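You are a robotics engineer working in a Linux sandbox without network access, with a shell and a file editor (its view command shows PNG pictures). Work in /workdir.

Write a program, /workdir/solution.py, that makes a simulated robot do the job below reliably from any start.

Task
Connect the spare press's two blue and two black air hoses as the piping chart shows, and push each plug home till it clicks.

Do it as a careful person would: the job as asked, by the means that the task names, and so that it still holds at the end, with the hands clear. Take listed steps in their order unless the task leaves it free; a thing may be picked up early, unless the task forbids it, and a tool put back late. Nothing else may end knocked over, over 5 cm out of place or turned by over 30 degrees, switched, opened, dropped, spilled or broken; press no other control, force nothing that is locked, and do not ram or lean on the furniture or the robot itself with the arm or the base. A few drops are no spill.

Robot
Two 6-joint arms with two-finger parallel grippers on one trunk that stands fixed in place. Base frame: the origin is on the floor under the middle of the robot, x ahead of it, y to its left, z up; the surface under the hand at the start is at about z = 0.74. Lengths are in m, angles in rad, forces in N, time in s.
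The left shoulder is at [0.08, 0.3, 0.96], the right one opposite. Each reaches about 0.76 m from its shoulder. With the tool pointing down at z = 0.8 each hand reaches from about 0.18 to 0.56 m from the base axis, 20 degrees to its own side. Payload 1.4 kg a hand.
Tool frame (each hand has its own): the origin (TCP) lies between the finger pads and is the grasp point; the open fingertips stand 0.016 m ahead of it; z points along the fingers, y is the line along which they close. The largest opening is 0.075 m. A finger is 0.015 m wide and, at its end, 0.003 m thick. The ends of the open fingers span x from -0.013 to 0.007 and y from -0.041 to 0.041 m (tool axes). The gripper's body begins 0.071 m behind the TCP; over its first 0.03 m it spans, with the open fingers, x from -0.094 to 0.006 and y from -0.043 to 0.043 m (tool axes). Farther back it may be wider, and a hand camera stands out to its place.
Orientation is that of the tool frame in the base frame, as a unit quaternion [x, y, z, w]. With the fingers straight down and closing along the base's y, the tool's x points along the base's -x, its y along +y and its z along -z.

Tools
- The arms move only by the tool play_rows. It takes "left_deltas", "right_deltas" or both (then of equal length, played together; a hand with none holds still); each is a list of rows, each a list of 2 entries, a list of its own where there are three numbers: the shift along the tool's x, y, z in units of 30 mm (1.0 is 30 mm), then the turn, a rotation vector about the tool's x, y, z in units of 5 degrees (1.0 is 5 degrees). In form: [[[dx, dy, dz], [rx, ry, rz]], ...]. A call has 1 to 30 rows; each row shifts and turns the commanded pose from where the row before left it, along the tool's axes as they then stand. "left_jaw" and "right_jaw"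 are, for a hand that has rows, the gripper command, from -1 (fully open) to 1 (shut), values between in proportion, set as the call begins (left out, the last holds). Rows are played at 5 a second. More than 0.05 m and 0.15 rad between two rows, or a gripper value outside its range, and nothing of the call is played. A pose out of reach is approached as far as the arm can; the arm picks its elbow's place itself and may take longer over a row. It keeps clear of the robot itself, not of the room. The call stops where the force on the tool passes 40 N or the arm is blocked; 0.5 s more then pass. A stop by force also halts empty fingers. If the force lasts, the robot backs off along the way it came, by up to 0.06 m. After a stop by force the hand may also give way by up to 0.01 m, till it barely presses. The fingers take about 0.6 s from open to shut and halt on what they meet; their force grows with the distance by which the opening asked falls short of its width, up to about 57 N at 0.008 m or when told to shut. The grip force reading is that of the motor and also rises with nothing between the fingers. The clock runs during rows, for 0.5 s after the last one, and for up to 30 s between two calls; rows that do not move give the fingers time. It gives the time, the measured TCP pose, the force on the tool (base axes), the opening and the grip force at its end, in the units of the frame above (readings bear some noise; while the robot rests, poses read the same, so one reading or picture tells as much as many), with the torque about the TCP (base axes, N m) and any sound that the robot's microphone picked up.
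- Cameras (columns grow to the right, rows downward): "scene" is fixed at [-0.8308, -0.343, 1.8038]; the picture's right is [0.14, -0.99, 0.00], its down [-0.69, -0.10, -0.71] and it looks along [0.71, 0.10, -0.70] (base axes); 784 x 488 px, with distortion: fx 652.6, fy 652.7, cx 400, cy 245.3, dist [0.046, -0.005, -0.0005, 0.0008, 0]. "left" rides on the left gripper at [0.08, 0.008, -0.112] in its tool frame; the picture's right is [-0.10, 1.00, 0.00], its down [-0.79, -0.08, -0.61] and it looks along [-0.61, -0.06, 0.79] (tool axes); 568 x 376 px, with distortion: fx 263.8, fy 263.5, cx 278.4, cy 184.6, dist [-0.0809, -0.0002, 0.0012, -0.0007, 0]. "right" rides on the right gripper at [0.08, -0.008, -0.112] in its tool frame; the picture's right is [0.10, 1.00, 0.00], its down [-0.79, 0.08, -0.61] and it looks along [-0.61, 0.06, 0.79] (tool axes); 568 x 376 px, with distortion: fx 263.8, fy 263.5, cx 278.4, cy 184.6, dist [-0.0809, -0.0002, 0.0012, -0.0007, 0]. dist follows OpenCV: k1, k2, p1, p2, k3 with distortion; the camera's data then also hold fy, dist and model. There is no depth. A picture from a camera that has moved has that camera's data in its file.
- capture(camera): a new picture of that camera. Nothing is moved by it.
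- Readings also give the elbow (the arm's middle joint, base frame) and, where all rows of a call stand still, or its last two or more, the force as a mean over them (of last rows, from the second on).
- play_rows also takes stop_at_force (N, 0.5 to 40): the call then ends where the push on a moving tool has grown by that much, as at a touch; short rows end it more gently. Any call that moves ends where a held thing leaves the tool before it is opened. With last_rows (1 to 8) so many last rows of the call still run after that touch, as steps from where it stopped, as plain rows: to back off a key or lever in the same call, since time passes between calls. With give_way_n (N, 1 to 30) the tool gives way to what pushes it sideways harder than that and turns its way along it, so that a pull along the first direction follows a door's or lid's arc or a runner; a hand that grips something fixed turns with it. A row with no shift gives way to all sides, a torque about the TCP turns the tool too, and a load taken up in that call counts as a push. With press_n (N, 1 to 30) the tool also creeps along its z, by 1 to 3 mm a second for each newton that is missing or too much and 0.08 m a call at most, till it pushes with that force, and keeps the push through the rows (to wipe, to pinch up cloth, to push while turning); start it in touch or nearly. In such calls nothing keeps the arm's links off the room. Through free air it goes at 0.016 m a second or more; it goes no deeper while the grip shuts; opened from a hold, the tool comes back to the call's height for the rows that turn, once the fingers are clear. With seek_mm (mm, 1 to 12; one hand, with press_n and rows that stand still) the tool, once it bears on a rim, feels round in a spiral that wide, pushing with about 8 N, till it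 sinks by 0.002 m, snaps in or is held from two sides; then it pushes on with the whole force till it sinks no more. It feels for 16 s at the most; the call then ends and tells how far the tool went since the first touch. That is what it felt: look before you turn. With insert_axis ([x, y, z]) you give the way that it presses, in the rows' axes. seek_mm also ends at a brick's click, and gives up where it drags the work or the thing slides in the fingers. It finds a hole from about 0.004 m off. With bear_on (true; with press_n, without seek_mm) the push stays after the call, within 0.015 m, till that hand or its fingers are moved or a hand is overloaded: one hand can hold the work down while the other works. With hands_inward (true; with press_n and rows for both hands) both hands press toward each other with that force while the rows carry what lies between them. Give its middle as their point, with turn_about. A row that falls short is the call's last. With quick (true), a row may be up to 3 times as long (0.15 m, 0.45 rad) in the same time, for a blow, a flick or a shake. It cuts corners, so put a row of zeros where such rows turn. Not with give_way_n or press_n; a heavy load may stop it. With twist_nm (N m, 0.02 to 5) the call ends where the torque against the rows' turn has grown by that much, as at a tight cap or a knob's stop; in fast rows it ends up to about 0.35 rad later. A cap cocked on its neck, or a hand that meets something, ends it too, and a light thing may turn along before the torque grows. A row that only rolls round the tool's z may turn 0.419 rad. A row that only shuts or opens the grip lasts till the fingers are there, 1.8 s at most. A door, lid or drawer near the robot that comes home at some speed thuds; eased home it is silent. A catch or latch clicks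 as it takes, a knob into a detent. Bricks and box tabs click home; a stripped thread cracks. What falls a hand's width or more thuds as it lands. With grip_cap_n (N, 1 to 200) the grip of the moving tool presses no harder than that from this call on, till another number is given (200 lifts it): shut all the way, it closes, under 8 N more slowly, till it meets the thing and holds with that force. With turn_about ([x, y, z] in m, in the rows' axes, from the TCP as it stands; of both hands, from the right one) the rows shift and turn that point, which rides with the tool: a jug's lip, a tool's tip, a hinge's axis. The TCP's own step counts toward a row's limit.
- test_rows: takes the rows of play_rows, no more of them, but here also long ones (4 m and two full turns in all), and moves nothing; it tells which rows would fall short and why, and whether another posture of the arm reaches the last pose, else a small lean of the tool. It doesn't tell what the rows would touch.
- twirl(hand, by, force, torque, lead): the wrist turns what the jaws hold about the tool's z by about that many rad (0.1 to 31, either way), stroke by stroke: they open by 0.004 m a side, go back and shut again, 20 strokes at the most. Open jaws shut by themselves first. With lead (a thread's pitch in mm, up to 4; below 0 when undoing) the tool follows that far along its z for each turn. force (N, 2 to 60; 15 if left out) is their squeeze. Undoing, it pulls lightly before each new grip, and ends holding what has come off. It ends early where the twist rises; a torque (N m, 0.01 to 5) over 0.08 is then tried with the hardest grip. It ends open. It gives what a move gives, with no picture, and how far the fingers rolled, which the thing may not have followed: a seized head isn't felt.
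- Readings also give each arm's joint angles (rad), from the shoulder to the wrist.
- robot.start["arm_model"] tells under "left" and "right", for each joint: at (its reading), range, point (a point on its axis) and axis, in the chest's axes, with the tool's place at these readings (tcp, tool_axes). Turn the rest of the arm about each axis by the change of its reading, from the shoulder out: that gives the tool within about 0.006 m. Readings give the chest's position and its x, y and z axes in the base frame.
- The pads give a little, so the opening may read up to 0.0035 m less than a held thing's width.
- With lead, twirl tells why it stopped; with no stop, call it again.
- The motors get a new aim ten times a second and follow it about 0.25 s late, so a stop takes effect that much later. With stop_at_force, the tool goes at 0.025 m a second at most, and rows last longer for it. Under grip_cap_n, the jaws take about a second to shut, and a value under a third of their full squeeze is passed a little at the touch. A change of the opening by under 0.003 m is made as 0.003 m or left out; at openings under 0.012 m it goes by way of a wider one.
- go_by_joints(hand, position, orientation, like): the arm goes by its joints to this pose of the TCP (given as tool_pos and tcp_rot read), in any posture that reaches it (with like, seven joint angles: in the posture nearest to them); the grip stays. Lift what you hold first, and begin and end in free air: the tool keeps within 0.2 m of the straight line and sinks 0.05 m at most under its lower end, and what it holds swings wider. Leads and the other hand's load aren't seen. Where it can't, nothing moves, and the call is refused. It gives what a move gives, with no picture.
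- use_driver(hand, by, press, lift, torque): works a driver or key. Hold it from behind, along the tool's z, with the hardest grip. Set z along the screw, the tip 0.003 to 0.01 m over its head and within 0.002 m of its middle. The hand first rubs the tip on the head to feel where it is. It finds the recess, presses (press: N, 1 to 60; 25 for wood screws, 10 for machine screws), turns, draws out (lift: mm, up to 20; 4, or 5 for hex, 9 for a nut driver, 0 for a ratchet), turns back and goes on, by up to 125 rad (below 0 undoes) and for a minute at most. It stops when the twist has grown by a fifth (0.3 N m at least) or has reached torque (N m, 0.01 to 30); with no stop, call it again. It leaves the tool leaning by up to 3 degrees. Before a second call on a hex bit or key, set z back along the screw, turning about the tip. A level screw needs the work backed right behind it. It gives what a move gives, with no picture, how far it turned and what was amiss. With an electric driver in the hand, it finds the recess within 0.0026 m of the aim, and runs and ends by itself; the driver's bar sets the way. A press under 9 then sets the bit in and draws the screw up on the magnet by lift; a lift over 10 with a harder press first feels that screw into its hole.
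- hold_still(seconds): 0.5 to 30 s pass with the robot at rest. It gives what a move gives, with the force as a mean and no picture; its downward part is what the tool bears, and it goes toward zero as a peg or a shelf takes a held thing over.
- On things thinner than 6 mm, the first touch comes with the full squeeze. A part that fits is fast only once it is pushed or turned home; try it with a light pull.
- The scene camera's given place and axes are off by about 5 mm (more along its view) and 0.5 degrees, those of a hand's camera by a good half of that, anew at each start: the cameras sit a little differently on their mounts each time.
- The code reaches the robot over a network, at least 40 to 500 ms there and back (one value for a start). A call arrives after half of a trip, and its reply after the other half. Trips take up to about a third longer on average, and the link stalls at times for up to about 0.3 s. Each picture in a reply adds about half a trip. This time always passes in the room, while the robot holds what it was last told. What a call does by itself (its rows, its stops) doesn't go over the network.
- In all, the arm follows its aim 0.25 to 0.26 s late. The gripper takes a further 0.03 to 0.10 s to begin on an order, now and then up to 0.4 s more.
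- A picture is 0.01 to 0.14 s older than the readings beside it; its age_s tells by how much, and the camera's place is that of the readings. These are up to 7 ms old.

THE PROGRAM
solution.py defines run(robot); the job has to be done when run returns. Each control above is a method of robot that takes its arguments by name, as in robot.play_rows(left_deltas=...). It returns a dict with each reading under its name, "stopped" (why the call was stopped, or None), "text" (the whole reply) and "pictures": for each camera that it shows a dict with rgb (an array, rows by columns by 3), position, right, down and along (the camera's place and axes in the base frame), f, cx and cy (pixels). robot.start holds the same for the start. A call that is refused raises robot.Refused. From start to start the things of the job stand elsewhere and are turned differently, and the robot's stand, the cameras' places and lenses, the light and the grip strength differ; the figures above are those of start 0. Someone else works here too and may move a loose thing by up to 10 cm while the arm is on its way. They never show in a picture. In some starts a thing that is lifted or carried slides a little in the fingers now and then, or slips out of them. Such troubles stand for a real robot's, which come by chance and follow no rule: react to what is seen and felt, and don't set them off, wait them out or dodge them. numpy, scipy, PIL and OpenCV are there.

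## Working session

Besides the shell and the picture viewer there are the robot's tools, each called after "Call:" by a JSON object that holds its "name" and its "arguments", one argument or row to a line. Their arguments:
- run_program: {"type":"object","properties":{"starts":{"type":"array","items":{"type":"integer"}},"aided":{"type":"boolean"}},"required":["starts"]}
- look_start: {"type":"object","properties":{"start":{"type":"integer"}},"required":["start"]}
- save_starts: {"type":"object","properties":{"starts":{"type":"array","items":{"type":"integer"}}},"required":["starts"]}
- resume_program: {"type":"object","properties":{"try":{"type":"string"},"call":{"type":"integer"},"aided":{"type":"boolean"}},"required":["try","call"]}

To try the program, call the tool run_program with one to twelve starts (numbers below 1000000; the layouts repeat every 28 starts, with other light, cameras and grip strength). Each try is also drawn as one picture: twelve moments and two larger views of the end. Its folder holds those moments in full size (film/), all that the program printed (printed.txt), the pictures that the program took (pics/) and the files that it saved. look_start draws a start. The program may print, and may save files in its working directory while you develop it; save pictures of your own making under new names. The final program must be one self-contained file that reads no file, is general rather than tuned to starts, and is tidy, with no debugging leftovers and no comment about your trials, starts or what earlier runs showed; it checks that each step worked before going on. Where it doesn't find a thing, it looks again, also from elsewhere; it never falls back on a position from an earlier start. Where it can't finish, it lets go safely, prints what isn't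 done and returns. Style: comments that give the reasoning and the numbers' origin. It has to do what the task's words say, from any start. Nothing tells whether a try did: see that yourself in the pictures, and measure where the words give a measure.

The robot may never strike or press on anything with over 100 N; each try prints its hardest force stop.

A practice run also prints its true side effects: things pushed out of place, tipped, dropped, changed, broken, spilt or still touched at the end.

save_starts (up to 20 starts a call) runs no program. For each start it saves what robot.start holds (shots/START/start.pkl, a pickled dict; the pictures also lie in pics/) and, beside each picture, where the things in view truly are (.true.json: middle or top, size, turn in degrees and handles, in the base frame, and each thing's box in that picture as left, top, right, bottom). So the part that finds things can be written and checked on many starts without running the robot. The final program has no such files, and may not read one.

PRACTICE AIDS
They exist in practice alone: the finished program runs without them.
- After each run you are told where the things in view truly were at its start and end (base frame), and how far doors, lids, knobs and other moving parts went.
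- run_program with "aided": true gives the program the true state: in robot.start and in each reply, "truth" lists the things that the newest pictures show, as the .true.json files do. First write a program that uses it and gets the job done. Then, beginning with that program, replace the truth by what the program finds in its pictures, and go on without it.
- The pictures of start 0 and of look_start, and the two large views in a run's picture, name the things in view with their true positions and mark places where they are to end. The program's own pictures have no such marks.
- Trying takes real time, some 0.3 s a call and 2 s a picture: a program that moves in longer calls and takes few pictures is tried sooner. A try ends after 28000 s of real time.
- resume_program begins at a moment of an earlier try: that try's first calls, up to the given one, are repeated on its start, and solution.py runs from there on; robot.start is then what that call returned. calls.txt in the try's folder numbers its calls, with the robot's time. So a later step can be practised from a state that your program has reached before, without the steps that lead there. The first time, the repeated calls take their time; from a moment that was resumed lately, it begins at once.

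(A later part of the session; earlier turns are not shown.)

View /tmp/a.png

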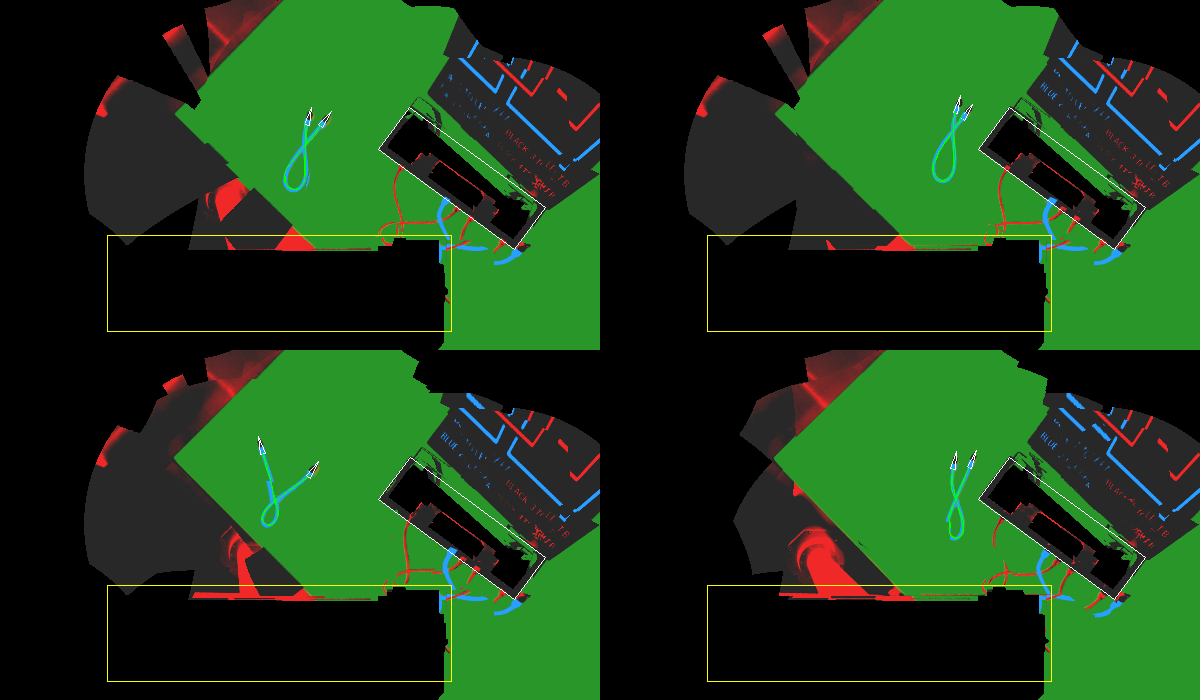

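```bash
cd /workdir; cp -r src src_076; wc -l src/*.py; cat src/60_plan.py
```

```text
   171 src/10_kin.py
   172 src/20_cam.py
   140 src/30_press.py
   194 src/35_plug.py
   200 src/40_arm.py
   336 src/50_bench.py
   259 src/60_plan.py
   433 src/65_hands.py
   455 src/70_job.py
  2360 total


# ---------------------------------------------------------------- planning holds

HOME = 0.01  # how deep the nose goes into a port
SEAT_PITCHES = np.array([12, 6, 18, 24, 0]) * DEG  # the best first
HOVER = 0.06  # from so high above its grip the camera sees a plug clear of the fingers
SPREAD = 0.08  # how far apart the plugs of a hose are laid
STAGE = 0.48  # so far out from the press's middle a hose may be laid ready
PULLS = (0.19, 0.22, 0.25)  # how far a plug is drawn to bring its hose out from under the press: as far as the arm can
REGRIP = 3.0  # the cost of one more grip; a finger that has to land on another hose costs about 1.5
DRAGGING = 4.0  # carried by a plug, a loose hose drags its other end along, and there is no telling where that lands


def grip_frame(place, heading, flip, pitch, roll=0.0):
    """The tool's frame round a lying plug, with the fingertips on the table. With flip, the hand faces its hose.

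    The fingers hold well back, or their slanting edges would meet the fitting before the plug is home.
    """
    behind = 3 * MM - 0.01 * pitch if flip else 0.013 - 0.006 * max(pitch, 0)
    p = place - behind * level(np.asarray(heading))
    p[..., 2] = TABLE + FINGERTIP * np.cos(pitch) + FINGER_BACK * np.abs(np.sin(pitch))
    return frame(attitude(heading + flip * np.pi, pitch, roll), p)


def usual_hold(flip, pitch):
    """A plug's frame in tool axes after such a grip."""
    place = np.array([0, 0, LYING_Z])
    return inverse(grip_frame(place, 0.0, flip, pitch)) @ frame(np.eye(3), place)


def drag_way(start, goal):
    """Tool frames from one grip on the table to another, just high enough to pass over hoses."""
    count = int(np.linalg.norm((goal - start)[:3, 3]) / 0.02) + 2
    way = np.array([between(start, goal, share) for share in np.linspace(0, 1, count)])
    way[:, :3, 3] = np.linspace(start[:3, 3], goal[:3, 3], count) + 0.025 * UP
    return way


def run_in(bench, grip, spots):
    """Tool frames down to each spot, such that the hose trails behind, and by how much their start misses the best one."""
    side, goals = grip.plug.side, grip.frame(spots)[..., None, :, :]
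    if side:  # the other leg touches down first, and would lie crossed under this one if the hand came straight in
        wide = side * SPREAD
        slope = np.array([(0.15, wide, 0.24), (0.14, wide, 0.18), (0.08, wide / 3, 0.1), (0.02, 0, 0.03)])
    else:
        slope = np.array([(-0.1, 0, 0.17), (-0.09, 0, 0.09), (-0.06, 0, 0.04), (-0.02, 0, 0.02)])
    best = shifted(goals, slope @ np.swapaxes(spots[..., :3, :3], -1, -2))
    runs = bench.arms[grip.hand].within_reach(best)
    for _ in range(4):  # a shorter run, where the hand has no room for all of it
        tight = (bench.clearance(grip.hand, runs, 0.014) < 0.012).any(-1)
        runs[..., :2, 3] += 0.5 * tight[..., None, None] * (goals - runs)[..., :2, 3]
    runs = bench.arms[grip.hand].within_reach(runs)
    return runs, np.linalg.norm((runs - best)[..., 0, :3, 3], axis=-1)


def work_zone(bench, X, limit):
    """Which points lie in front of and beside one end of the press, out to that limit along it."""
    u, v, _ = np.moveaxis(apply(inverse(bench.press), X), -1, 0)
    return (0 < u / limit) & (u / limit < 1) & (-0.3 < v) & (v < 0.04)


def port_frame(port, depth):
    """A plug's frame in the press's, with its tip that far inside the port."""
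    return frame(spin(2, np.pi / 2), mouth(port) + np.multiply.outer(np.asarray(depth) - TIP, [0, 1, 0]))


def shows_plug(shot, port, colour):
    """Whether the picture shows a plug of that colour home in the port; None if it doesn't show the place."""
    if shot.view is None:
        return None
    home, eye = port_frame(port, HOME), shot.view[:3, 3]
    collar = apply(home, patch((-15, -12.5, -10), (-2.5, 0, 2.5))) + unit((eye - home[:3, 3]) * [1, 0, 1]) * 5 * MM
    uv, whole = shot.project(collar, shot.view), shot.project(apply(home, patch((-30, -15, 0), (0,))), shot.view)
    if (not shot.shows(whole).all() or np.linalg.norm(eye - home[:3, 3]) > 0.42
            or hidden_by(PRESS_BOXES, collar, eye, 2 * MM).any()
            or hidden_by(PLATFORM[None], apply(shot.pose @ inverse(shot.view), collar), shot.pose[:3, 3], 0.01).any()):
        return None
    # At an empty port neither figure passes 0.3.
    return sample(shot.maps[colour], uv).mean() > 0.3 and fit_plug(shot, colour, shot.view, home, PINCHED, (2, 1.5))[1] > 0.3


def seat_room(bench, hand, port, pitch):
    """The hand's clearance while it seats a plug; below 0 if it can't."""
    held = usual_hold(0, pitch)
    poses = bench.press @ port_frame(port, [-0.005, 0]) @ inverse(held)
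    q = bench.arms[hand].angles(poses[-1])
    if joint_room(q) < 0.06 or not bench.arms[hand].angles(shifted(poses[0], HOVER * UP))[2] > JOINT_LOW[2]:
        return -1
    aim = q + jacobian(hand, q, held[:3, 3]).T @ bench.press[:3, 1] * 22 / STIFFNESS
    return bench.clearance(hand, poses, 0.014, port).min() if joint_room(aim + [0, 0, 0.15, 0, 0, 0]) > 0.03 else -1


def seaters(bench, port):
    """The hands and pitches that can seat a plug in the port, each with a cost."""
    ways = {}
    for hand in SIDE:
        # Far from the shoulder and across its line, the wrist gives more under the push.
        offset = apply(inverse(bench.press), arm_base(hand)) - mouth(port)
        awkward = 3 * max(np.hypot(*offset[:2]) - 0.42, 0) + 0.4 * abs(offset[0] / np.hypot(*offset[:2]))
        for i, pitch in enumerate(SEAT_PITCHES):
            room = seat_room(bench, hand, port, pitch)
            if room > 0.001:
                plug = bench.press @ port_frame(port, 0)
                blind = behind_platform(plug, plug @ inverse(usual_hold(0, pitch)) @ bench.arms[hand].mount)
                ways[hand, pitch] = awkward + 0.1 * i + tightness(room) + 0.7 * blind
    return ways


def tightness(room):
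    """A cost for coming that near to a fixture. The platform's place is known to about 5 mm."""
    return np.where(room > 0.001, 1.5 * rescale(room, 0.016, 0) ** 2, np.inf)


def strain(q, slack):
    """A cost for joints that come within slack of their ends. Nearly stretched, the arm also sags and follows badly."""
    elbow = np.nan_to_num(q[..., 2])
    return np.where(elbow > 0.8, rescale(joint_room(q), slack, 0.05) + 2 * rescale(elbow, 1.2, 0.8), np.inf)


class Grip:
    """A way to take a plug."""

    def __init__(self, plug, hand, flip, pitch, roll):
        self.plug, self.hand, self.flip, self.pitch, self.roll = plug, hand, flip, pitch, roll

    def frame(self, pose, aside=0.0):
        place = pose[..., :3, 3] + aside * pose[..., :3, 1]
        return grip_frame(place, heading_of(pose[..., :3, 0]), self.flip, self.pitch, self.roll)


def grips_for(bench, plug):
    """Every way to take the plug that keeps the hand clear, with its cost."""
    opening, aside = plug.faces[0] - plug.faces[1], np.mean(plug.faces)
    # Behind a seated plug its hose stays up at the port's height, and a finger that presses on it pulls the plug out.
    to_seated = min((np.linalg.norm((apply(bench.press, mouth(port) - [0, 0.05, 0]) - plug.place)[:2])
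                     for port in bench.plugged), default=1)
    doubt = np.interp(plug.crowding, (0, 0.75, 2), (0, 1.1, 9)) + 3 * (1 - plug.score) + 10 * rescale(to_seated, 0.046, 0.03)
    for hand in SIDE:
        for flip in (0, 1):
            grips = [Grip(plug, hand, flip, pitch, roll) for pitch in (*SEAT_PITCHES, -10 * DEG)
                     for roll in (0.0, -10 * DEG, 10 * DEG)]
            poses = np.array([grip.frame(plug.pose, aside) for grip in grips])
            room = np.minimum(*(bench.clearance(hand, shifted(poses, z * UP), opening) for z in (0, HOVER)))
            for grip, pose, cost in zip(grips, poses, tightness(room) + strain(bench.arms[hand].angles(poses), 0.25)):
                camera = pose @ bench.arms[hand].mount
                if np.isfinite(cost) and not behind_platform(plug.pose, shifted(camera, (HOVER - 0.01) * UP)):
                    yield grip, (cost + doubt + 3 * abs(grip.roll) + abs(grip.pitch - SEAT_PITCHES[0])
                                 + 0.7 * behind_platform(plug.pose, camera) + bench.failures(grip))


def pulls_for(bench, plug):
    """Ways to pull the plug's hose out from under the press, if it is there: cost, the plug's first frame, and length."""
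    path = apply(inverse(bench.press), bench.trace(plug)[0])
    plate = path.clip([-PLATE_U, -PLATE_V, 0], [PLATE_U, PLATE_V, 1])  # its nearest points
    gaps = np.linalg.norm(path - plate, axis=1)
    nearest, i = path[gaps == gaps.min()], gaps.argmin()
    (u, v, _), side, free = path[i], np.sign(path[0, 0]), 0.008 * i
    # A hose that shows on the plate lies on top. The path may also cut off a narrow loop that reaches under it.
    shown = ndimage.maximum_filter(bench.ground[plug.colour], 3) > 0.25
    under = not shown[cells_of(apply(bench.press, path[gaps == 0]))].all()
    looped = 0.008 < gaps[i] < 0.035 and shown[cells_of(apply(bench.press, np.linspace(path[i], plate[i], 8)[:-1]))].all()
    if not under and not looped:
        return
    behind = bench.press @ frame(np.eye(3), (side * (PLATE_U + 0.012), v, 0))
    inner = shown[cells_of(apply(behind, patch((0,), range(25, 130, 2))))].any()
    # The outer leg is pulled along the press's length, since across that the press would ride along on the hose.
    # What is then left under the corner has to be peeled out square to itself: lengthwise, it holds 40 N.
    if free < 0.21 and not inner:
        pulls = [(-25 * length, 0, (side * (PLATE_U + 0.07), nearest[:, 1].max() - 0.025), length) for length in PULLS]
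    else:
        square = np.arctan2(*np.abs(nearest[-1] - nearest[0] + [0, 0.002, 0])[:2])
        pulls = [(2 * abs(slant - square) + 3 * inner - 2, slant, (u, v) + (free - 0.02) * level(slant)[:2] * [side, -1], 0.1)
                 for slant in square + np.array([0, -12, 12, 24]) * DEG]
    for cost, slant, place, length in pulls:
        start = bench.press @ frame(spin(2, np.arccos(side) - side * slant), (*place, LYING_Z - TABLE))
        yield cost - 60 * (side * u + v), start, length


class Spots:
    """Places and headings at which a plug may be laid down, each with a cost.

    anchor is the port that holds the hose's other end, and limits are those of work zones that it has to keep out of.
    """

    def __init__(self, bench, anchor=None, limits=()):
        self.bench, self.anchor, self.limits = bench, anchor, limits
        u, v, turn = (a.ravel() for a in np.meshgrid(np.arange(-0.52, 0.53, 0.04), np.arange(-0.28, 0.17, 0.04),
                                                     np.arange(-180, 180, 15) * DEG))
        frames = bench.press @ frame(spin(2, turn + np.pi / 2), np.c_[u, v, np.full(len(u), LYING_Z - TABLE)])
        # A loose hose lands as a narrow V about the spot, within some 30 mm of where it is meant to.
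        wide = 1 if anchor else 2
        around = patch((-35, 0, 35), wide * np.arange(-30, 31, 15))
        leg = patch((-70, -115, -160, -205), wide * np.arange(-20, 21, 20))
        table = np.maximum(bench.ground['table'], 0.6 * (1 - bench.ground['seen']))
        filled = cv2.morphologyEx(table, cv2.MORPH_CLOSE, np.ones((9, 9)))  # as it would be without hoses
        hoses, off = np.minimum(6 * blur(rescale(filled - table, 0.15, 0.6), 8), 1), 1 - blur(filled, 4)
        cost = np.zeros(len(u))
        for points, crossing, lost in ((around, 10, 8), (leg, 3, 5)):  # the costs of finding a hose and no room there
            X = points @ np.swapaxes(frames[:, :3, :3], 1, 2) + frames[:, None, :3, 3]
            cost += (crossing * hoses[cells_of(X)] + lost * np.maximum(off[cells_of(X)], rescale(bench.room(X), 0.03, 0))).mean(1)
            if anchor is None:  # what hangs over the table's edge stays there
                cost += lost * blur(off, 8)[cells_of(X)].max(1)
            for limit in limits:
                cost += 12 * work_zone(bench, X, limit).mean(1)
        if anchor is not None:  # its bend stays in front of that port, and the plug slides back to suit
            bend_at = apply(bench.press, mouth(anchor) - [0, LEG, 0])
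            cost += 60 * (np.linalg.norm(frames[:, :3, 3] - LEG * frames[:, :3, 0] - bend_at, axis=1) - 0.025).clip(0)
        keep = np.argsort(cost)[:2500]
        self.frames, self.cost, self.u, self.v, self.turn = frames[keep], cost[keep], u[keep], v[keep], turn[keep]
        self.known = {}

    def reach(self, hand, flip, pitch, sway=0.0, point=(0, 0, 0)):
        """The cost of having the hand round that point of each spot's frame, if it is turned by up to sway."""
        if (hand, flip, pitch, sway, point) not in self.known:
            costs, places = [], self.frames[:, :3, 3] + self.frames[:, :3, :3] @ point
            for turn in {-sway, sway}:
                poses = grip_frame(places, heading_of(self.frames[:, :3, 0]) + turn, flip, pitch)
                costs.append(tightness(self.bench.clearance(hand, poses, 0.03) - 0.015)
                             + strain(self.bench.arms[hand].angles(poses), 0.4))
            self.known[hand, flip, pitch, sway, point] = np.max(costs, axis=0)
        return self.known[hand, flip, pitch, sway, point]

    def staging(self, port):
        """The cost of each spot as the one from which a plug is taken to the port."""
        side = np.sign(PORT_U[port])
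        hands = {hand for hand, _ in seaters(self.bench, port)} or set(SIDE)
        cost = self.cost + np.min([self.reach(hand, 0, SEAT_PITCHES[0], 25 * DEG) for hand in hands], axis=0)
        if self.anchor is not None:
            return cost
        cost = cost + 0.4 * np.abs(self.turn) + 3 * np.abs(self.v + 0.06) + 5 * np.abs(side * self.u - 0.36)
        return np.where((side * (self.u - PORT_U[port]) > 0.09) & (np.abs(self.turn) < 46 * DEG), cost, np.inf)

    def best(self, grip, port, used):
        """Where to lay a plug held so, on its way to the port: a frame, and the cost with all further grips.

        used lists the hands that have moved it so far. Counting on them again and again would go round in circles.
        """
        point = (-grip.plug.back, 0 if self.anchor else -grip.plug.side * SPREAD / 2, 0)
        final, here = self.staging(port), self.reach(grip.hand, grip.flip, grip.pitch, 0, point)
        # Failing a staging spot, any spot will do from which another grip reaches one.
        again, later = (0 if self.anchor else -WAIST, 0, 0), 2 if self.limits else np.inf  # by then, the work zones are free
        idle = (grip.hand, grip.flip) if grip.plug.side and not self.limits else None  # the same hold again gains nothing
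        onward = [self.cost + self.reach(hand, flip, SEAT_PITCHES[0], 25 * DEG, again) + REGRIP
                  + (self.reach(hand, flip, SEAT_PITCHES[0], 0, again) + final).min(initial=later)
                  + 1.5 * used.count(hand) + REGRIP * ((hand, flip) == idle)
                  for hand in SIDE for flip in (0, 1)]
        total, held = here + np.min([final, *onward], axis=0), self.frames @ frame(np.eye(3), point)
        if self.anchor is not None:
            span = np.linalg.norm(held[:, :3, 3] - apply(self.bench.press, mouth(self.anchor)), axis=1)
            total[span > 0.03 + 0.85 * grip.plug.slack] = np.inf
        order = np.argsort(total)[:40 if self.anchor else 200]
        total, held = total[order], held[order]
        if self.anchor is None:
            total += 15 * run_in(self.bench, grip, held)[1]
        elif grip.plug.back:
            ways = [drag_way(grip.frame(grip.plug.pose), goal) for goal in grip.frame(held)]
            total += [tightness(self.bench.clearance(grip.hand, way, 0.006).min()) for way in ways]
        return held[total.argmin()], total.min() + REGRIP
```

```bash
cd /workdir; cat src/70_job.py
```

```text
# ---------------------------------------------------------------- the job

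MOST_SETBACKS, MOST_MOVES = 24, 36  # a job without trouble takes 3 to 6 moves
MOST_PULLS, MOST_SHOVES, MOST_RETURNS, MOST_CLEARINGS = 4, 12, 6, 4
MOST_SLIDE, MOST_SHIFT = 0.066, 0.045  # how far the press is moved for a while, and left: it has to end within 5 cm


def viewpoint(hand, place, height=0.96, turn=0.0, pitch=0.0):
    """A tool frame from which the camera has the place on the table above the fingers in its picture."""
    x, y = place[:2] - arm_base(hand)[:2]
    return from_polar(hand, np.array([np.clip(np.arctan2(y, x), -2.3, 2.3), np.clip(np.hypot(x, y) - 0.02, 0.24, 0.43),
                                      height, turn, pitch, 0.0]))


class Job:
    def __init__(self, robot):
        self.bench = Bench(robot)
        self.moves = {port: [] for port in PORT_U}  # the hand of each move that was to lay a plug ready for the port
        self.clearings = dict.fromkeys(PORT_U, 0)  # how often another hose has been moved out of its way
        self.calibrated, self.pulls, self.shoves, self.returns = False, 0, 0, 0
        self.first_looks = []  # arm, joint angles and camera frame relative to the press, before anything was touched
        self.stale = None  # the points of the table that want a new look; None for all

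    def calibrate_cameras(self):
        """Fits each camera's place on its hand. Nine tenths of the open fingers' outline show as a rule."""
        bench = self.bench
        for hand, arm in bench.arms.items():
            for bearing in (None, 40, -30):
                if bearing is not None:
                    bench.travel(bench.use(hand), lookout(hand, bearing), WIDEST)
                mount, found = fit_mount(arm.look(), arm.given_mount)
                if found > 0.6 and arm.opening > 0.9 * WIDEST:
                    arm.mount = mount
                    break
            else:
                raise Setback(f'the {hand} fingers do not show clearly')

    def find_press(self):
        bench = self.bench
        for bearing in (None, -30, 40, 0, 75, -55):
            for hand, arm in bench.arms.items():
                if bearing is not None:
                    bench.travel(bench.use(hand), lookout(hand, bearing), 0.02)
                if bench.look(arm, search=True).view is not None:
                    return
        raise Setback('the press is nowhere to be seen')

    def calibrate_arms(self):
        """Looks at the press from several postures, which tells the joints' offsets from its place."""
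        bench = self.bench
        for hand in sorted(SIDE, key=lambda hand: np.linalg.norm(bench.place[:2] - arm_base(hand)[:2])):
            if np.linalg.norm(bench.place[:2] - arm_base(hand)[:2]) < 0.62:
                arm = bench.use(hand)
                for u, height, turn, pitch in ((-0.1, 0.95, 0, 0), (0, 0.92, 30, 10), (0.1, 0.95, 0, 0), (0, 0.92, -30, 0)):
                    bench.travel(arm, viewpoint(hand, apply(bench.press, (u, -0.03, 0)), height, turn * DEG, pitch * DEG), 0.02)
                    if bench.look(arm, search=True).view is not None:
                        self.first_looks.append((arm, arm.q, arm.shot.view))
        bench.chart = bench.press

    def zone(self, us, vs):
        """Points that cover that part of the table, in the press's frame."""
        u, v = np.meshgrid(np.arange(min(us), max(us) + MM, 0.025), np.arange(min(vs), max(vs) + MM, 0.025))
        X = apply(self.bench.press, np.c_[u.ravel(), v.ravel(), np.full(u.size, LYING_Z - TABLE)])
        return X[self.bench.room(X) > 0]

    def scan(self, X):
        """Looks at the points from above, each time from where most of the rest shows."""
        bench, views = self.bench, []
        if not len(X):
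            return
        for hand, arm in bench.arms.items():
            stations = itertools.product(range(-60, 136, 15), (0.23, 0.3, 0.37, 0.44), (-60, 0, 60))
            poses = from_polar(hand, np.array([(SIDE[hand] * bearing * DEG, distance, 0.96, turn * DEG, 0, 0)
                                               for bearing, distance, turn in stations]))
            for pose in poses[(bench.clearance(hand, poses, 0.02) > 0.04) & (poses[:, 1, 3] * SIDE[hand] > -0.05)]:
                camera = pose @ arm.mount
                # A plug has to show as a whole.
                shown = np.linalg.norm(X - camera[:3, 3], axis=1) < 0.45
                for d in patch((-20, 20), (-20, 20)):
                    shown &= bench.in_sight(arm.shot, X + d, camera)
                views.append((arm, pose, shown))
        rest = np.ones(len(X), bool)
        while True:
            gains = [(shown & rest).mean() / (1 + np.linalg.norm((arm.pose - pose)[:3, 3])) for arm, pose, shown in views]
            arm, pose, shown = views[np.argmax(gains)]
            if (shown & rest).mean() <= 0.015:
                return
            bench.travel(bench.use(arm.hand), pose, 0.02)
            bench.look(arm)
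            rest &= ~shown

    def pinches(self, paths, port, anchor, otherwise):
        """Ways to take the hoses themselves, with their costs. otherwise is that of the best way to take a plug."""
        bench, colour = self.bench, COLOUR_OF[port]
        if not anchor:  # a loose hose is best held at its waist, and must not be mistaken for a seated one
            seated = [apply(bench.press, mouth(other) - [0, LEG / 2, 0]) for other in bench.plugged if COLOUR_OF[other] == colour]
            stretches = [(stretch, 40 * (WAIST - stretch.back) + (not stretch.side) * DRAGGING / 2)
                         for path in paths for stretch in bench.stretches(colour, path, WAIST - 0.01)
                         if all(np.linalg.norm(stretch.place - place) > 0.14 for place in seated)]
        elif otherwise > 2 * REGRIP:
            if not paths:  # the loose end is out of sight, so the hose is followed from its port
                start = bench.press @ port_frame(anchor, HOME)
                start[2, 3] = LYING_Z
                paths = [bench.trace(Stretch(colour, start))[0][::-1]]
            stretches = [(stretch, REGRIP + 20 * (HOSE_LENGTH - stretch.slack))
                         for stretch in bench.stretches(colour, paths[0], 0.26)]
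        else:
            stretches = []
        return [(cost + more, grip) for stretch, more in stretches for grip, cost in grips_for(bench, stretch)]

    def choose(self, plugs, port, anchor=None, limits=()):
        """The best way to bring one of the plugs nearer to the port: a grip, and where to lay it, or None to seat it.

        anchor holds its hose's other end. With limits, the hose is only laid ready, outside those work zones.
        """
        bench, options, grips = self.bench, [(np.inf, None, None)], []
        ways, side = {} if limits else seaters(bench, port), np.sign(PORT_U[port])
        paths, fuss = [], 0 if anchor else np.clip(15 - 1.5 * len(self.moves[port]), 0, 12)
        for plug in plugs:
            path, bend = bench.trace(plug)
            paths.append(path)
            # Once this plug is seated, the other has to lie beyond the port, where the hand has room. It does if the
            # hose bends that way, uncrossed, and is drawn in from there. Each move in vain makes that count less.
            crossed = np.interp(side * apply(inverse(plug.pose), path[-1])[1], (-0.012, -0.004, 0.06), (0, 0.5, 1))
            u, v, _ = apply(inverse(bench.press), path[-1]) - mouth(port) + [0, LEG, 0]
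            inside = rescale(side * u * min(LEG / np.hypot(u, v), 1), 0.11, 0.05)
            unseen = all(np.linalg.norm(other.place - path[-1]) >= 0.04 for other in bench.loose if other.colour == plug.colour)
            # A plug that is turned far while its hose stays lying throws a loop in it.
            coiled = rescale(np.arccos(unit(plug.pose[:3, 0]) @ bench.press[:3, 1]), 70 * DEG, 115 * DEG)
            for grip, cost in grips_for(bench, plug):
                grips.append((cost + (0 if anchor else DRAGGING), grip))
                if (grip.hand, grip.pitch) in ways and not grip.flip and not grip.roll:
                    options.append((cost + ways[grip.hand, grip.pitch] - min(ways.values())
                                    + fuss * max(bend == side, crossed, inside, unseen, coiled), grip, None))
        if min(cost for cost, _, _ in options) > REGRIP:
            grips += self.pinches(paths, port, anchor, min((cost for cost, _ in grips), default=np.inf))
            grips.sort(key=lambda item: -item[0])  # so that the cheapest of each kind is kept
            best = {(grip.hand, grip.flip, bool(grip.plug.back)): (cost, grip) for cost, grip in grips}
            spots = Spots(bench, anchor, limits)
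            for cost, grip in best.values():
                spot, more = spots.best(grip, port, self.moves[port])
                options.append((cost + more, grip, spot))
        return min(options, key=lambda option: option[0])[1:]

    def bring(self, grip, spot, port, anchor=None):
        """Does what was chosen."""
        bench = self.bench
        if grip is None:
            raise Setback('no plug can be taken')
        handling, before = Handling(bench, grip), apply(grip.plug.pose, (0.5 * grip.plug.back, 0, 0))
        if spot is not None:
            self.moves[port].append(grip.hand)
        try:
            if grip.plug.back:
                handling.pinch()
                bench.forget_hose(grip.plug.colour, grip.plug.path)
            else:
                handling.take()
            if spot is None:
                handling.seat(port, anchor)
            elif anchor and grip.plug.back:
                handling.drag(spot)
            else:
                handling.lay(spot, anchor is None)
        except Setback:
            bench.failed.append(grip)
            handling.give_up(anchor)
            raise
        bench.failed = [old for old in bench.failed if old.plug.colour != grip.plug.colour]
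        X = self.zone((-0.56, 0.56), (-0.4, 0.16))
        after = apply(bench.press, mouth(port)) if spot is None else spot[:3, 3]
        self.stale = X[(np.linalg.norm(X - before, axis=1) < 0.17) | (np.linalg.norm(X - after, axis=1) < 0.28)]

    def free_hose(self):
        """Pulls at a hose that runs under the press. Returns False if there is none."""
        bench, options = self.bench, []
        for plug in bench.loose if self.pulls < MOST_PULLS and not bench.plugged else ():
            pulls = list(pulls_for(bench, plug))
            for (grip, cost), (more, start, length) in itertools.product(grips_for(bench, plug) if pulls else (), pulls):
                poses = shifted(grip.frame(start), np.outer((0, length), start[:3, 0]) + 0.025 * UP)
                ends = tightness(bench.clearance(grip.hand, poses, 0.014)) + strain(bench.arms[grip.hand].angles(poses), 0.3)
                options.append((cost + more + ends.max(), grip, start, length))
        cost, grip, start, length = min(options, key=lambda option: option[0], default=(np.inf, None, None, None))
        if cost == np.inf:
            return False
        self.pulls += 1
        handling = Handling(bench, grip)
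        try:
            handling.take()
            handling.draw_out(start, length)
        except Setback:
            bench.failed.append(grip)
            handling.give_up(None)
            raise
        bench.doubt_press(0.005)
        X = self.zone((-0.56, 0.56), (-0.4, 0.16))
        self.stale = X[np.linalg.norm(X - start[:3, 3], axis=1) < 0.27]
        return True

    def least_room(self):
        """The hand's clearance at the tightest of the empty ports."""
        bench = self.bench
        return min(max(seat_room(bench, hand, port, SEAT_PITCHES[1]) for hand in SIDE)
                   for port in PORT_U if port not in bench.plugged)

    def room_wanted(self):
        """How far each end of the press should go back for the hand to fit between the ports and the platform."""
        bench, start = self.bench, self.bench.place
        best = -np.inf, None
        for left, right in sorted(np.ndindex(13, 13), key=lambda steps: sum(steps) + max(steps)):
            left, right = 0.006 * left, 0.006 * right
            moved = bench.chart @ frame(spin(2, (right - left) / 0.36), (0, (left + right) / 2, 0))
            if left + right > 2 * MOST_SLIDE:
                continue
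            bench.place = np.r_[moved[:2, 3], heading_of(moved[:3, 0])]
            room = self.least_room()
            best = max(best, (room, (left, right)))
            if room > 0.011:  # the neighbouring fittings leave 13 mm
                break
        bench.place = start
        return best[1]

    def shove(self, target, sense, distance, port=None):
        """Slides the press back (sense 1) or forward, with the side of the shut fingers against that point of it."""
        bench, way, options = self.bench, sense * self.bench.press[:3, 1], []
        for hand in SIDE:
            for facing in (1, -1):
                point = np.array([-3, 4.5 * facing * sense, 6]) * MM
                for pitch in (0.0, 12 * DEG, -8 * DEG):
                    R = attitude(heading_of(facing * bench.press[:3, 0]), pitch)
                    line = frame(R, apply(bench.press, target) - R @ point)
                    q = bench.arms[hand].angles(shifted(line, distance * way))
                    room = bench.clearance(hand, shifted(line, np.outer([-0.012], way)), SHUT, port)[0]
                    if room > 0.002 and joint_room(q) > 0:
                        aim = q + jacobian(hand, q, point).T @ way * 24 / STIFFNESS
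                        options.append((min(room, 0.012) * 40 + min(joint_room(aim), 0.4) - abs(pitch), hand, line, point))
        if not options:
            raise Setback('the press cannot be reached')
        _, hand, line, point = max(options, key=lambda option: option[0])
        arm, near = bench.use(hand), -0.009 * way
        bench.travel(arm, shifted(line, near + 0.06 * UP), SHUT)
        before = bench.press
        bench.look(arm)
        line = bench.press @ inverse(before) @ line
        arm.follow([shifted(line, near + z * UP) for z in (0.03, 0.012)], 0.012)
        arm.settle(shifted(line, near), 1.5 * MM)
        arm.follow([line], 0.012, free=False)
        for force in (4, 9):
            arm.push(line, point, force * way)
        start = last = way @ apply(arm.pose, point)
        for _ in range(30):  # the force eases off as the press moves, or it would run on
            arm.push(line, point, force * way)
            now = way @ apply(arm.pose, point)
            moved = now - start - 0.25 * MM * (force - 9)  # so much the arm gives, unread
            if moved > distance - 5 * MM or force > 26:
                break
            force, last = force + 1.2 - 0.16 * (now - last) / MM - 0.6 * (moved > 3 * MM), now
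        arm.relax()
        arm.follow([shifted(arm.pose, -0.012 * way), shifted(arm.pose, -0.012 * way + 0.05 * UP)], 0.012, free=False)
        bench.press_slid(target[0], sense * max(moved, 0))
        self.look_at_press(arm, target[0] / 2)
        if self.stale is not None:
            self.stale = np.vstack([self.stale, self.zone((-0.3, 0.3), (-0.1, 0.16))])

    def look_at_press(self, arm, u=0.0):
        bench = self.bench
        for turn in (0, 30, -30):
            bench.travel(arm, viewpoint(arm.hand, apply(bench.press, (u, -0.03, 0)), 0.95, turn * DEG), 0.02)
            if bench.look(arm, search=True).view is not None:
                return
        raise Setback('the press is out of sight')

    def make_room(self):
        """Slides the press back from the platform, end by end, if the hand would not fit in between."""
        bench = self.bench
        while self.shoves < MOST_SHOVES and self.least_room() < (0.005 if bench.plugged else 0.009):
            now = inverse(bench.chart) @ bench.press
            short = self.room_wanted() - apply(now, [(-0.18, 0, 0), (0.18, 0, 0)])[:, 1]
            spare = MOST_SLIDE - np.linalg.norm(now[:2, 3])
            free = [port for port in (('LEFT A', 'LEFT B'), ('RIGHT A', 'RIGHT B'))[short.argmax()] if port not in bench.plugged]
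            if short.max() < 0.003 or spare < 0.004 or not free:
                return
            self.shoves += 1
            self.shove(mouth(free[0]), 1, min(short.max() + 0.004, 0.03, spare / 0.5), free[0])

    def draw_back(self):
        """While the press stands too far from its place, pushes it forward at the cylinder that is farther back."""
        bench, ends = self.bench, np.array([(-0.18, 0.053, 0.05), (0.18, 0.053, 0.05)])
        if self.first_looks:  # with what has since been learnt of the arms, these tell its place better
            frames = [arm.pose_with(arm.error, q) @ arm.mount @ inverse(view) for arm, q, view in self.first_looks]
            bench.chart[:2, 3] = np.median(frames, axis=0)[:2, 3]
        while self.returns < MOST_RETURNS:
            moved = inverse(bench.chart) @ bench.press
            excess = np.linalg.norm(moved[:2, 3]) - MOST_SHIFT
            if excess < 0 or moved[1, 3] < 0.01:
                return
            self.returns += 1
            self.shove(ends[apply(moved, ends)[:, 1].argmax()], -1, min(2 * excess + 0.012, 0.03))

    def clear_away(self, plugs, port, limit):
        """Moves one of these plugs' hoses out of the port's work zone. Returns False if that can't be done."""
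        outer = [hose[1] for hose in HOSES if self.bench.plugged.isdisjoint(hose)]
        begun = sum(len(self.bench.plugged.intersection(hose)) == 1 for hose in HOSES)
        plugs = [plug for plug in plugs if any(COLOUR_OF[other] == plug.colour for other in outer)]
        if not plugs or begun > 1 or self.clearings[port] == MOST_CLEARINGS:
            return False
        colour = plugs[0].colour
        # It is laid ready for its own port if it can be, but not where other hoses are to be seated before it.
        own = [other for other in outer if COLOUR_OF[other] == colour][-1]
        limits = [np.sign(PORT_U[other]) * STAGE for other in outer[:outer.index(own)] if other != port]
        limits.append(limit + np.sign(limit) * 0.03)
        grip, spot = self.choose([plug for plug in plugs if plug.colour == colour], own, None, limits)
        if grip is not None:
            self.clearings[port] += 1
            self.bring(grip, spot, own)
        return grip is not None

    def begin_hose(self, port, paths):
        """Does the next thing toward seating the first plug of a hose. paths holds each loose plug's hose."""
        bench, colour = self.bench, COLOUR_OF[port]
        own = [plug for plug in paths if plug.colour == colour]
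        if own and bench.unplugged(colour) > 2:
            nearest = min(own, key=lambda plug: np.linalg.norm(paths[plug] - apply(bench.press, mouth(port)), axis=1).mean())
            own = [plug for plug in own if plug is nearest or np.linalg.norm(plug.place - paths[nearest][-1]) < 0.04]
        grip, spot = self.choose(own, port)
        # Its other plug will land up to 0.19 m beyond the port, and is hard to take well if it lies on a hose there.
        ready = grip is not None and spot is None
        limit = np.sign(PORT_U[port]) * ((abs(PORT_U[port]) + 0.19 if ready else STAGE) - 0.03 * self.clearings[port])
        others = [plug for plug, path in paths.items() if plug not in own and work_zone(bench, path, limit).mean() > 0.15]
        if others and others[0].colour == colour and not ready:
            others += own  # either of two alike hoses may go
        if not self.clear_away(others, port, limit):
            self.bring(grip, spot, port)

    def end_hose(self, port, anchor, paths):
        """Does the next thing toward seating the second plug of the hose that anchor holds."""
        bench, colour = self.bench, COLOUR_OF[port]
        plugs, bend = [plug for plug in paths if plug.colour == colour], apply(bench.press, mouth(anchor) - [0, LEG, 0])

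        def doubt(plug):
            """Its hose has to bend in front of the anchor, and should not lead to another loose plug."""
            paired = any(np.linalg.norm(other.place - paths[plug][-1]) < 0.03 for other in plugs if other is not plug)
            return np.linalg.norm(plug.bend - bend) + 0.1 * paired

        mates = [plug for plug in sorted(plugs, key=doubt)[:1] if doubt(plug) < 0.24 or bench.unplugged(colour) == 1]
        if mates and mates[0].crowding > 0.5 and any(grip.plug.colour == colour for grip in bench.failed[-1:]):
            others = [plug for plug, path in paths.items()
                      if plug is not mates[0] and np.linalg.norm(path - mates[0].place, axis=1).min() < 0.03]
            if self.clear_away(others, port, np.sign(PORT_U[anchor]) * STAGE):
                return
        self.bring(*self.choose(mates, port, anchor), port, anchor)

    def step(self):
        """Does the next thing that is wanted, from a fresh look."""
        bench = self.bench
        # A hose that is begun comes first. Its outer port does, so that the other plug trails on the open table.
        colour, *ports = min((hose for hose in HOSES if not bench.plugged.issuperset(hose[1:])), key=bench.plugged.isdisjoint)
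        port, other = sorted(ports, key=lambda port: port in bench.plugged)
        self.make_room()
        self.survey(colour)
        if self.free_hose():
            return
        paths = {plug: bench.trace(plug)[0] for plug in bench.loose}
        if other in bench.plugged:
            self.end_hose(port, other, paths)
        else:
            self.begin_hose(port, paths)

    def inspect(self):
        """Looks the ports over, and takes up again any that twice shows empty and never plugged."""
        bench, empty = self.bench, dict.fromkeys(self.bench.plugged, 0)
        for arm in bench.arms.values():
            arm.pops = 0
        for u, turn in ((-0.09, 0), (0.09, 0), (-0.14, 30), (0.14, -30), (0, 0)):
            if not empty:
                return
            place = apply(bench.press, (u, -0.06, 0))
            arm = bench.use(min(SIDE, key=lambda hand: np.linalg.norm(place - arm_base(hand))))
            bench.travel(arm, viewpoint(arm.hand, place, 0.95, turn * DEG), 0.02)
            shot = bench.look(arm)
            for port in list(empty):
                verdict = shows_plug(shot, port, COLOUR_OF[port])
                empty[port] += verdict is not None
                if verdict:
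                    del empty[port]
        bench.plugged -= {port for port, count in empty.items() if count > 1}

    def survey(self, colour):
        """Looks again where things may have moved, and after a setback all over, farther out too if a plug is missing."""
        bench = self.bench
        if self.stale is not None:
            self.scan(self.stale)
            return
        self.scan(self.zone((-0.52, 0.52), (-0.36, 0.12)))
        if sum(plug.colour == colour for plug in bench.loose) < bench.unplugged(colour):
            X = self.zone((-0.66, 0.66), (-0.52, 0.24))
            u, v, _ = apply(inverse(bench.press), X).T
            table = np.maximum(bench.ground['table'], 1 - bench.ground['seen'])
            self.scan(X[((np.abs(u) > 0.52) | (np.abs(v + 0.12) > 0.24)) & (blur(table, 8)[cells_of(X)] > 0.5)])

    def prepare(self):
        if not self.calibrated:
            self.calibrate_cameras()
            self.find_press()
            self.calibrate_arms()
            self.calibrated = True
        self.scan(self.zone((-0.52, 0.52), (-0.36, 0.12)))
        while self.free_hose():
            self.scan(self.stale)
        self.stale = np.zeros((0, 3))

    def work(self):
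        """Goes on from a fresh look after each setback, till the job is done or there is no hope of it."""
        bench, prepared, setbacks = self.bench, False, 0
        while setbacks < MOST_SETBACKS and sum(map(len, self.moves.values())) < MOST_MOVES:
            try:
                if not prepared:
                    self.prepare()
                    prepared = True
                if any(arm.pops for arm in bench.arms.values()):
                    self.inspect()
                    raise Setback('a plug was heard to pop out')
                if len(bench.plugged) < len(PORT_U):
                    self.step()
                    continue
                self.draw_back()
                self.inspect()
                if len(bench.plugged) == len(PORT_U):
                    return
                raise Setback('a plug has come out')
            except Setback as why:
                print(f'Setback: {why}')
                setbacks, self.stale = setbacks + 1, None

    def finish(self):
        try:
            if self.calibrated:
                self.draw_back()
        except Setback as why:
            print(f'The press could not be put back: {why}')
        for arm in self.bench.arms.values():
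            try:
                self.bench.park(arm)
            except Setback as why:
                print(f'The {arm.hand} arm could not be parked: {why}')
        missing = [f'{colour} plug in port {port}' for port, colour in COLOUR_OF.items() if port not in self.bench.plugged]
        print('Not done: ' + ', '.join(missing) if missing else 'All eight plugs have clicked home.')


def run(robot):
    job = Job(robot)
    job.work()
    job.finish()
```

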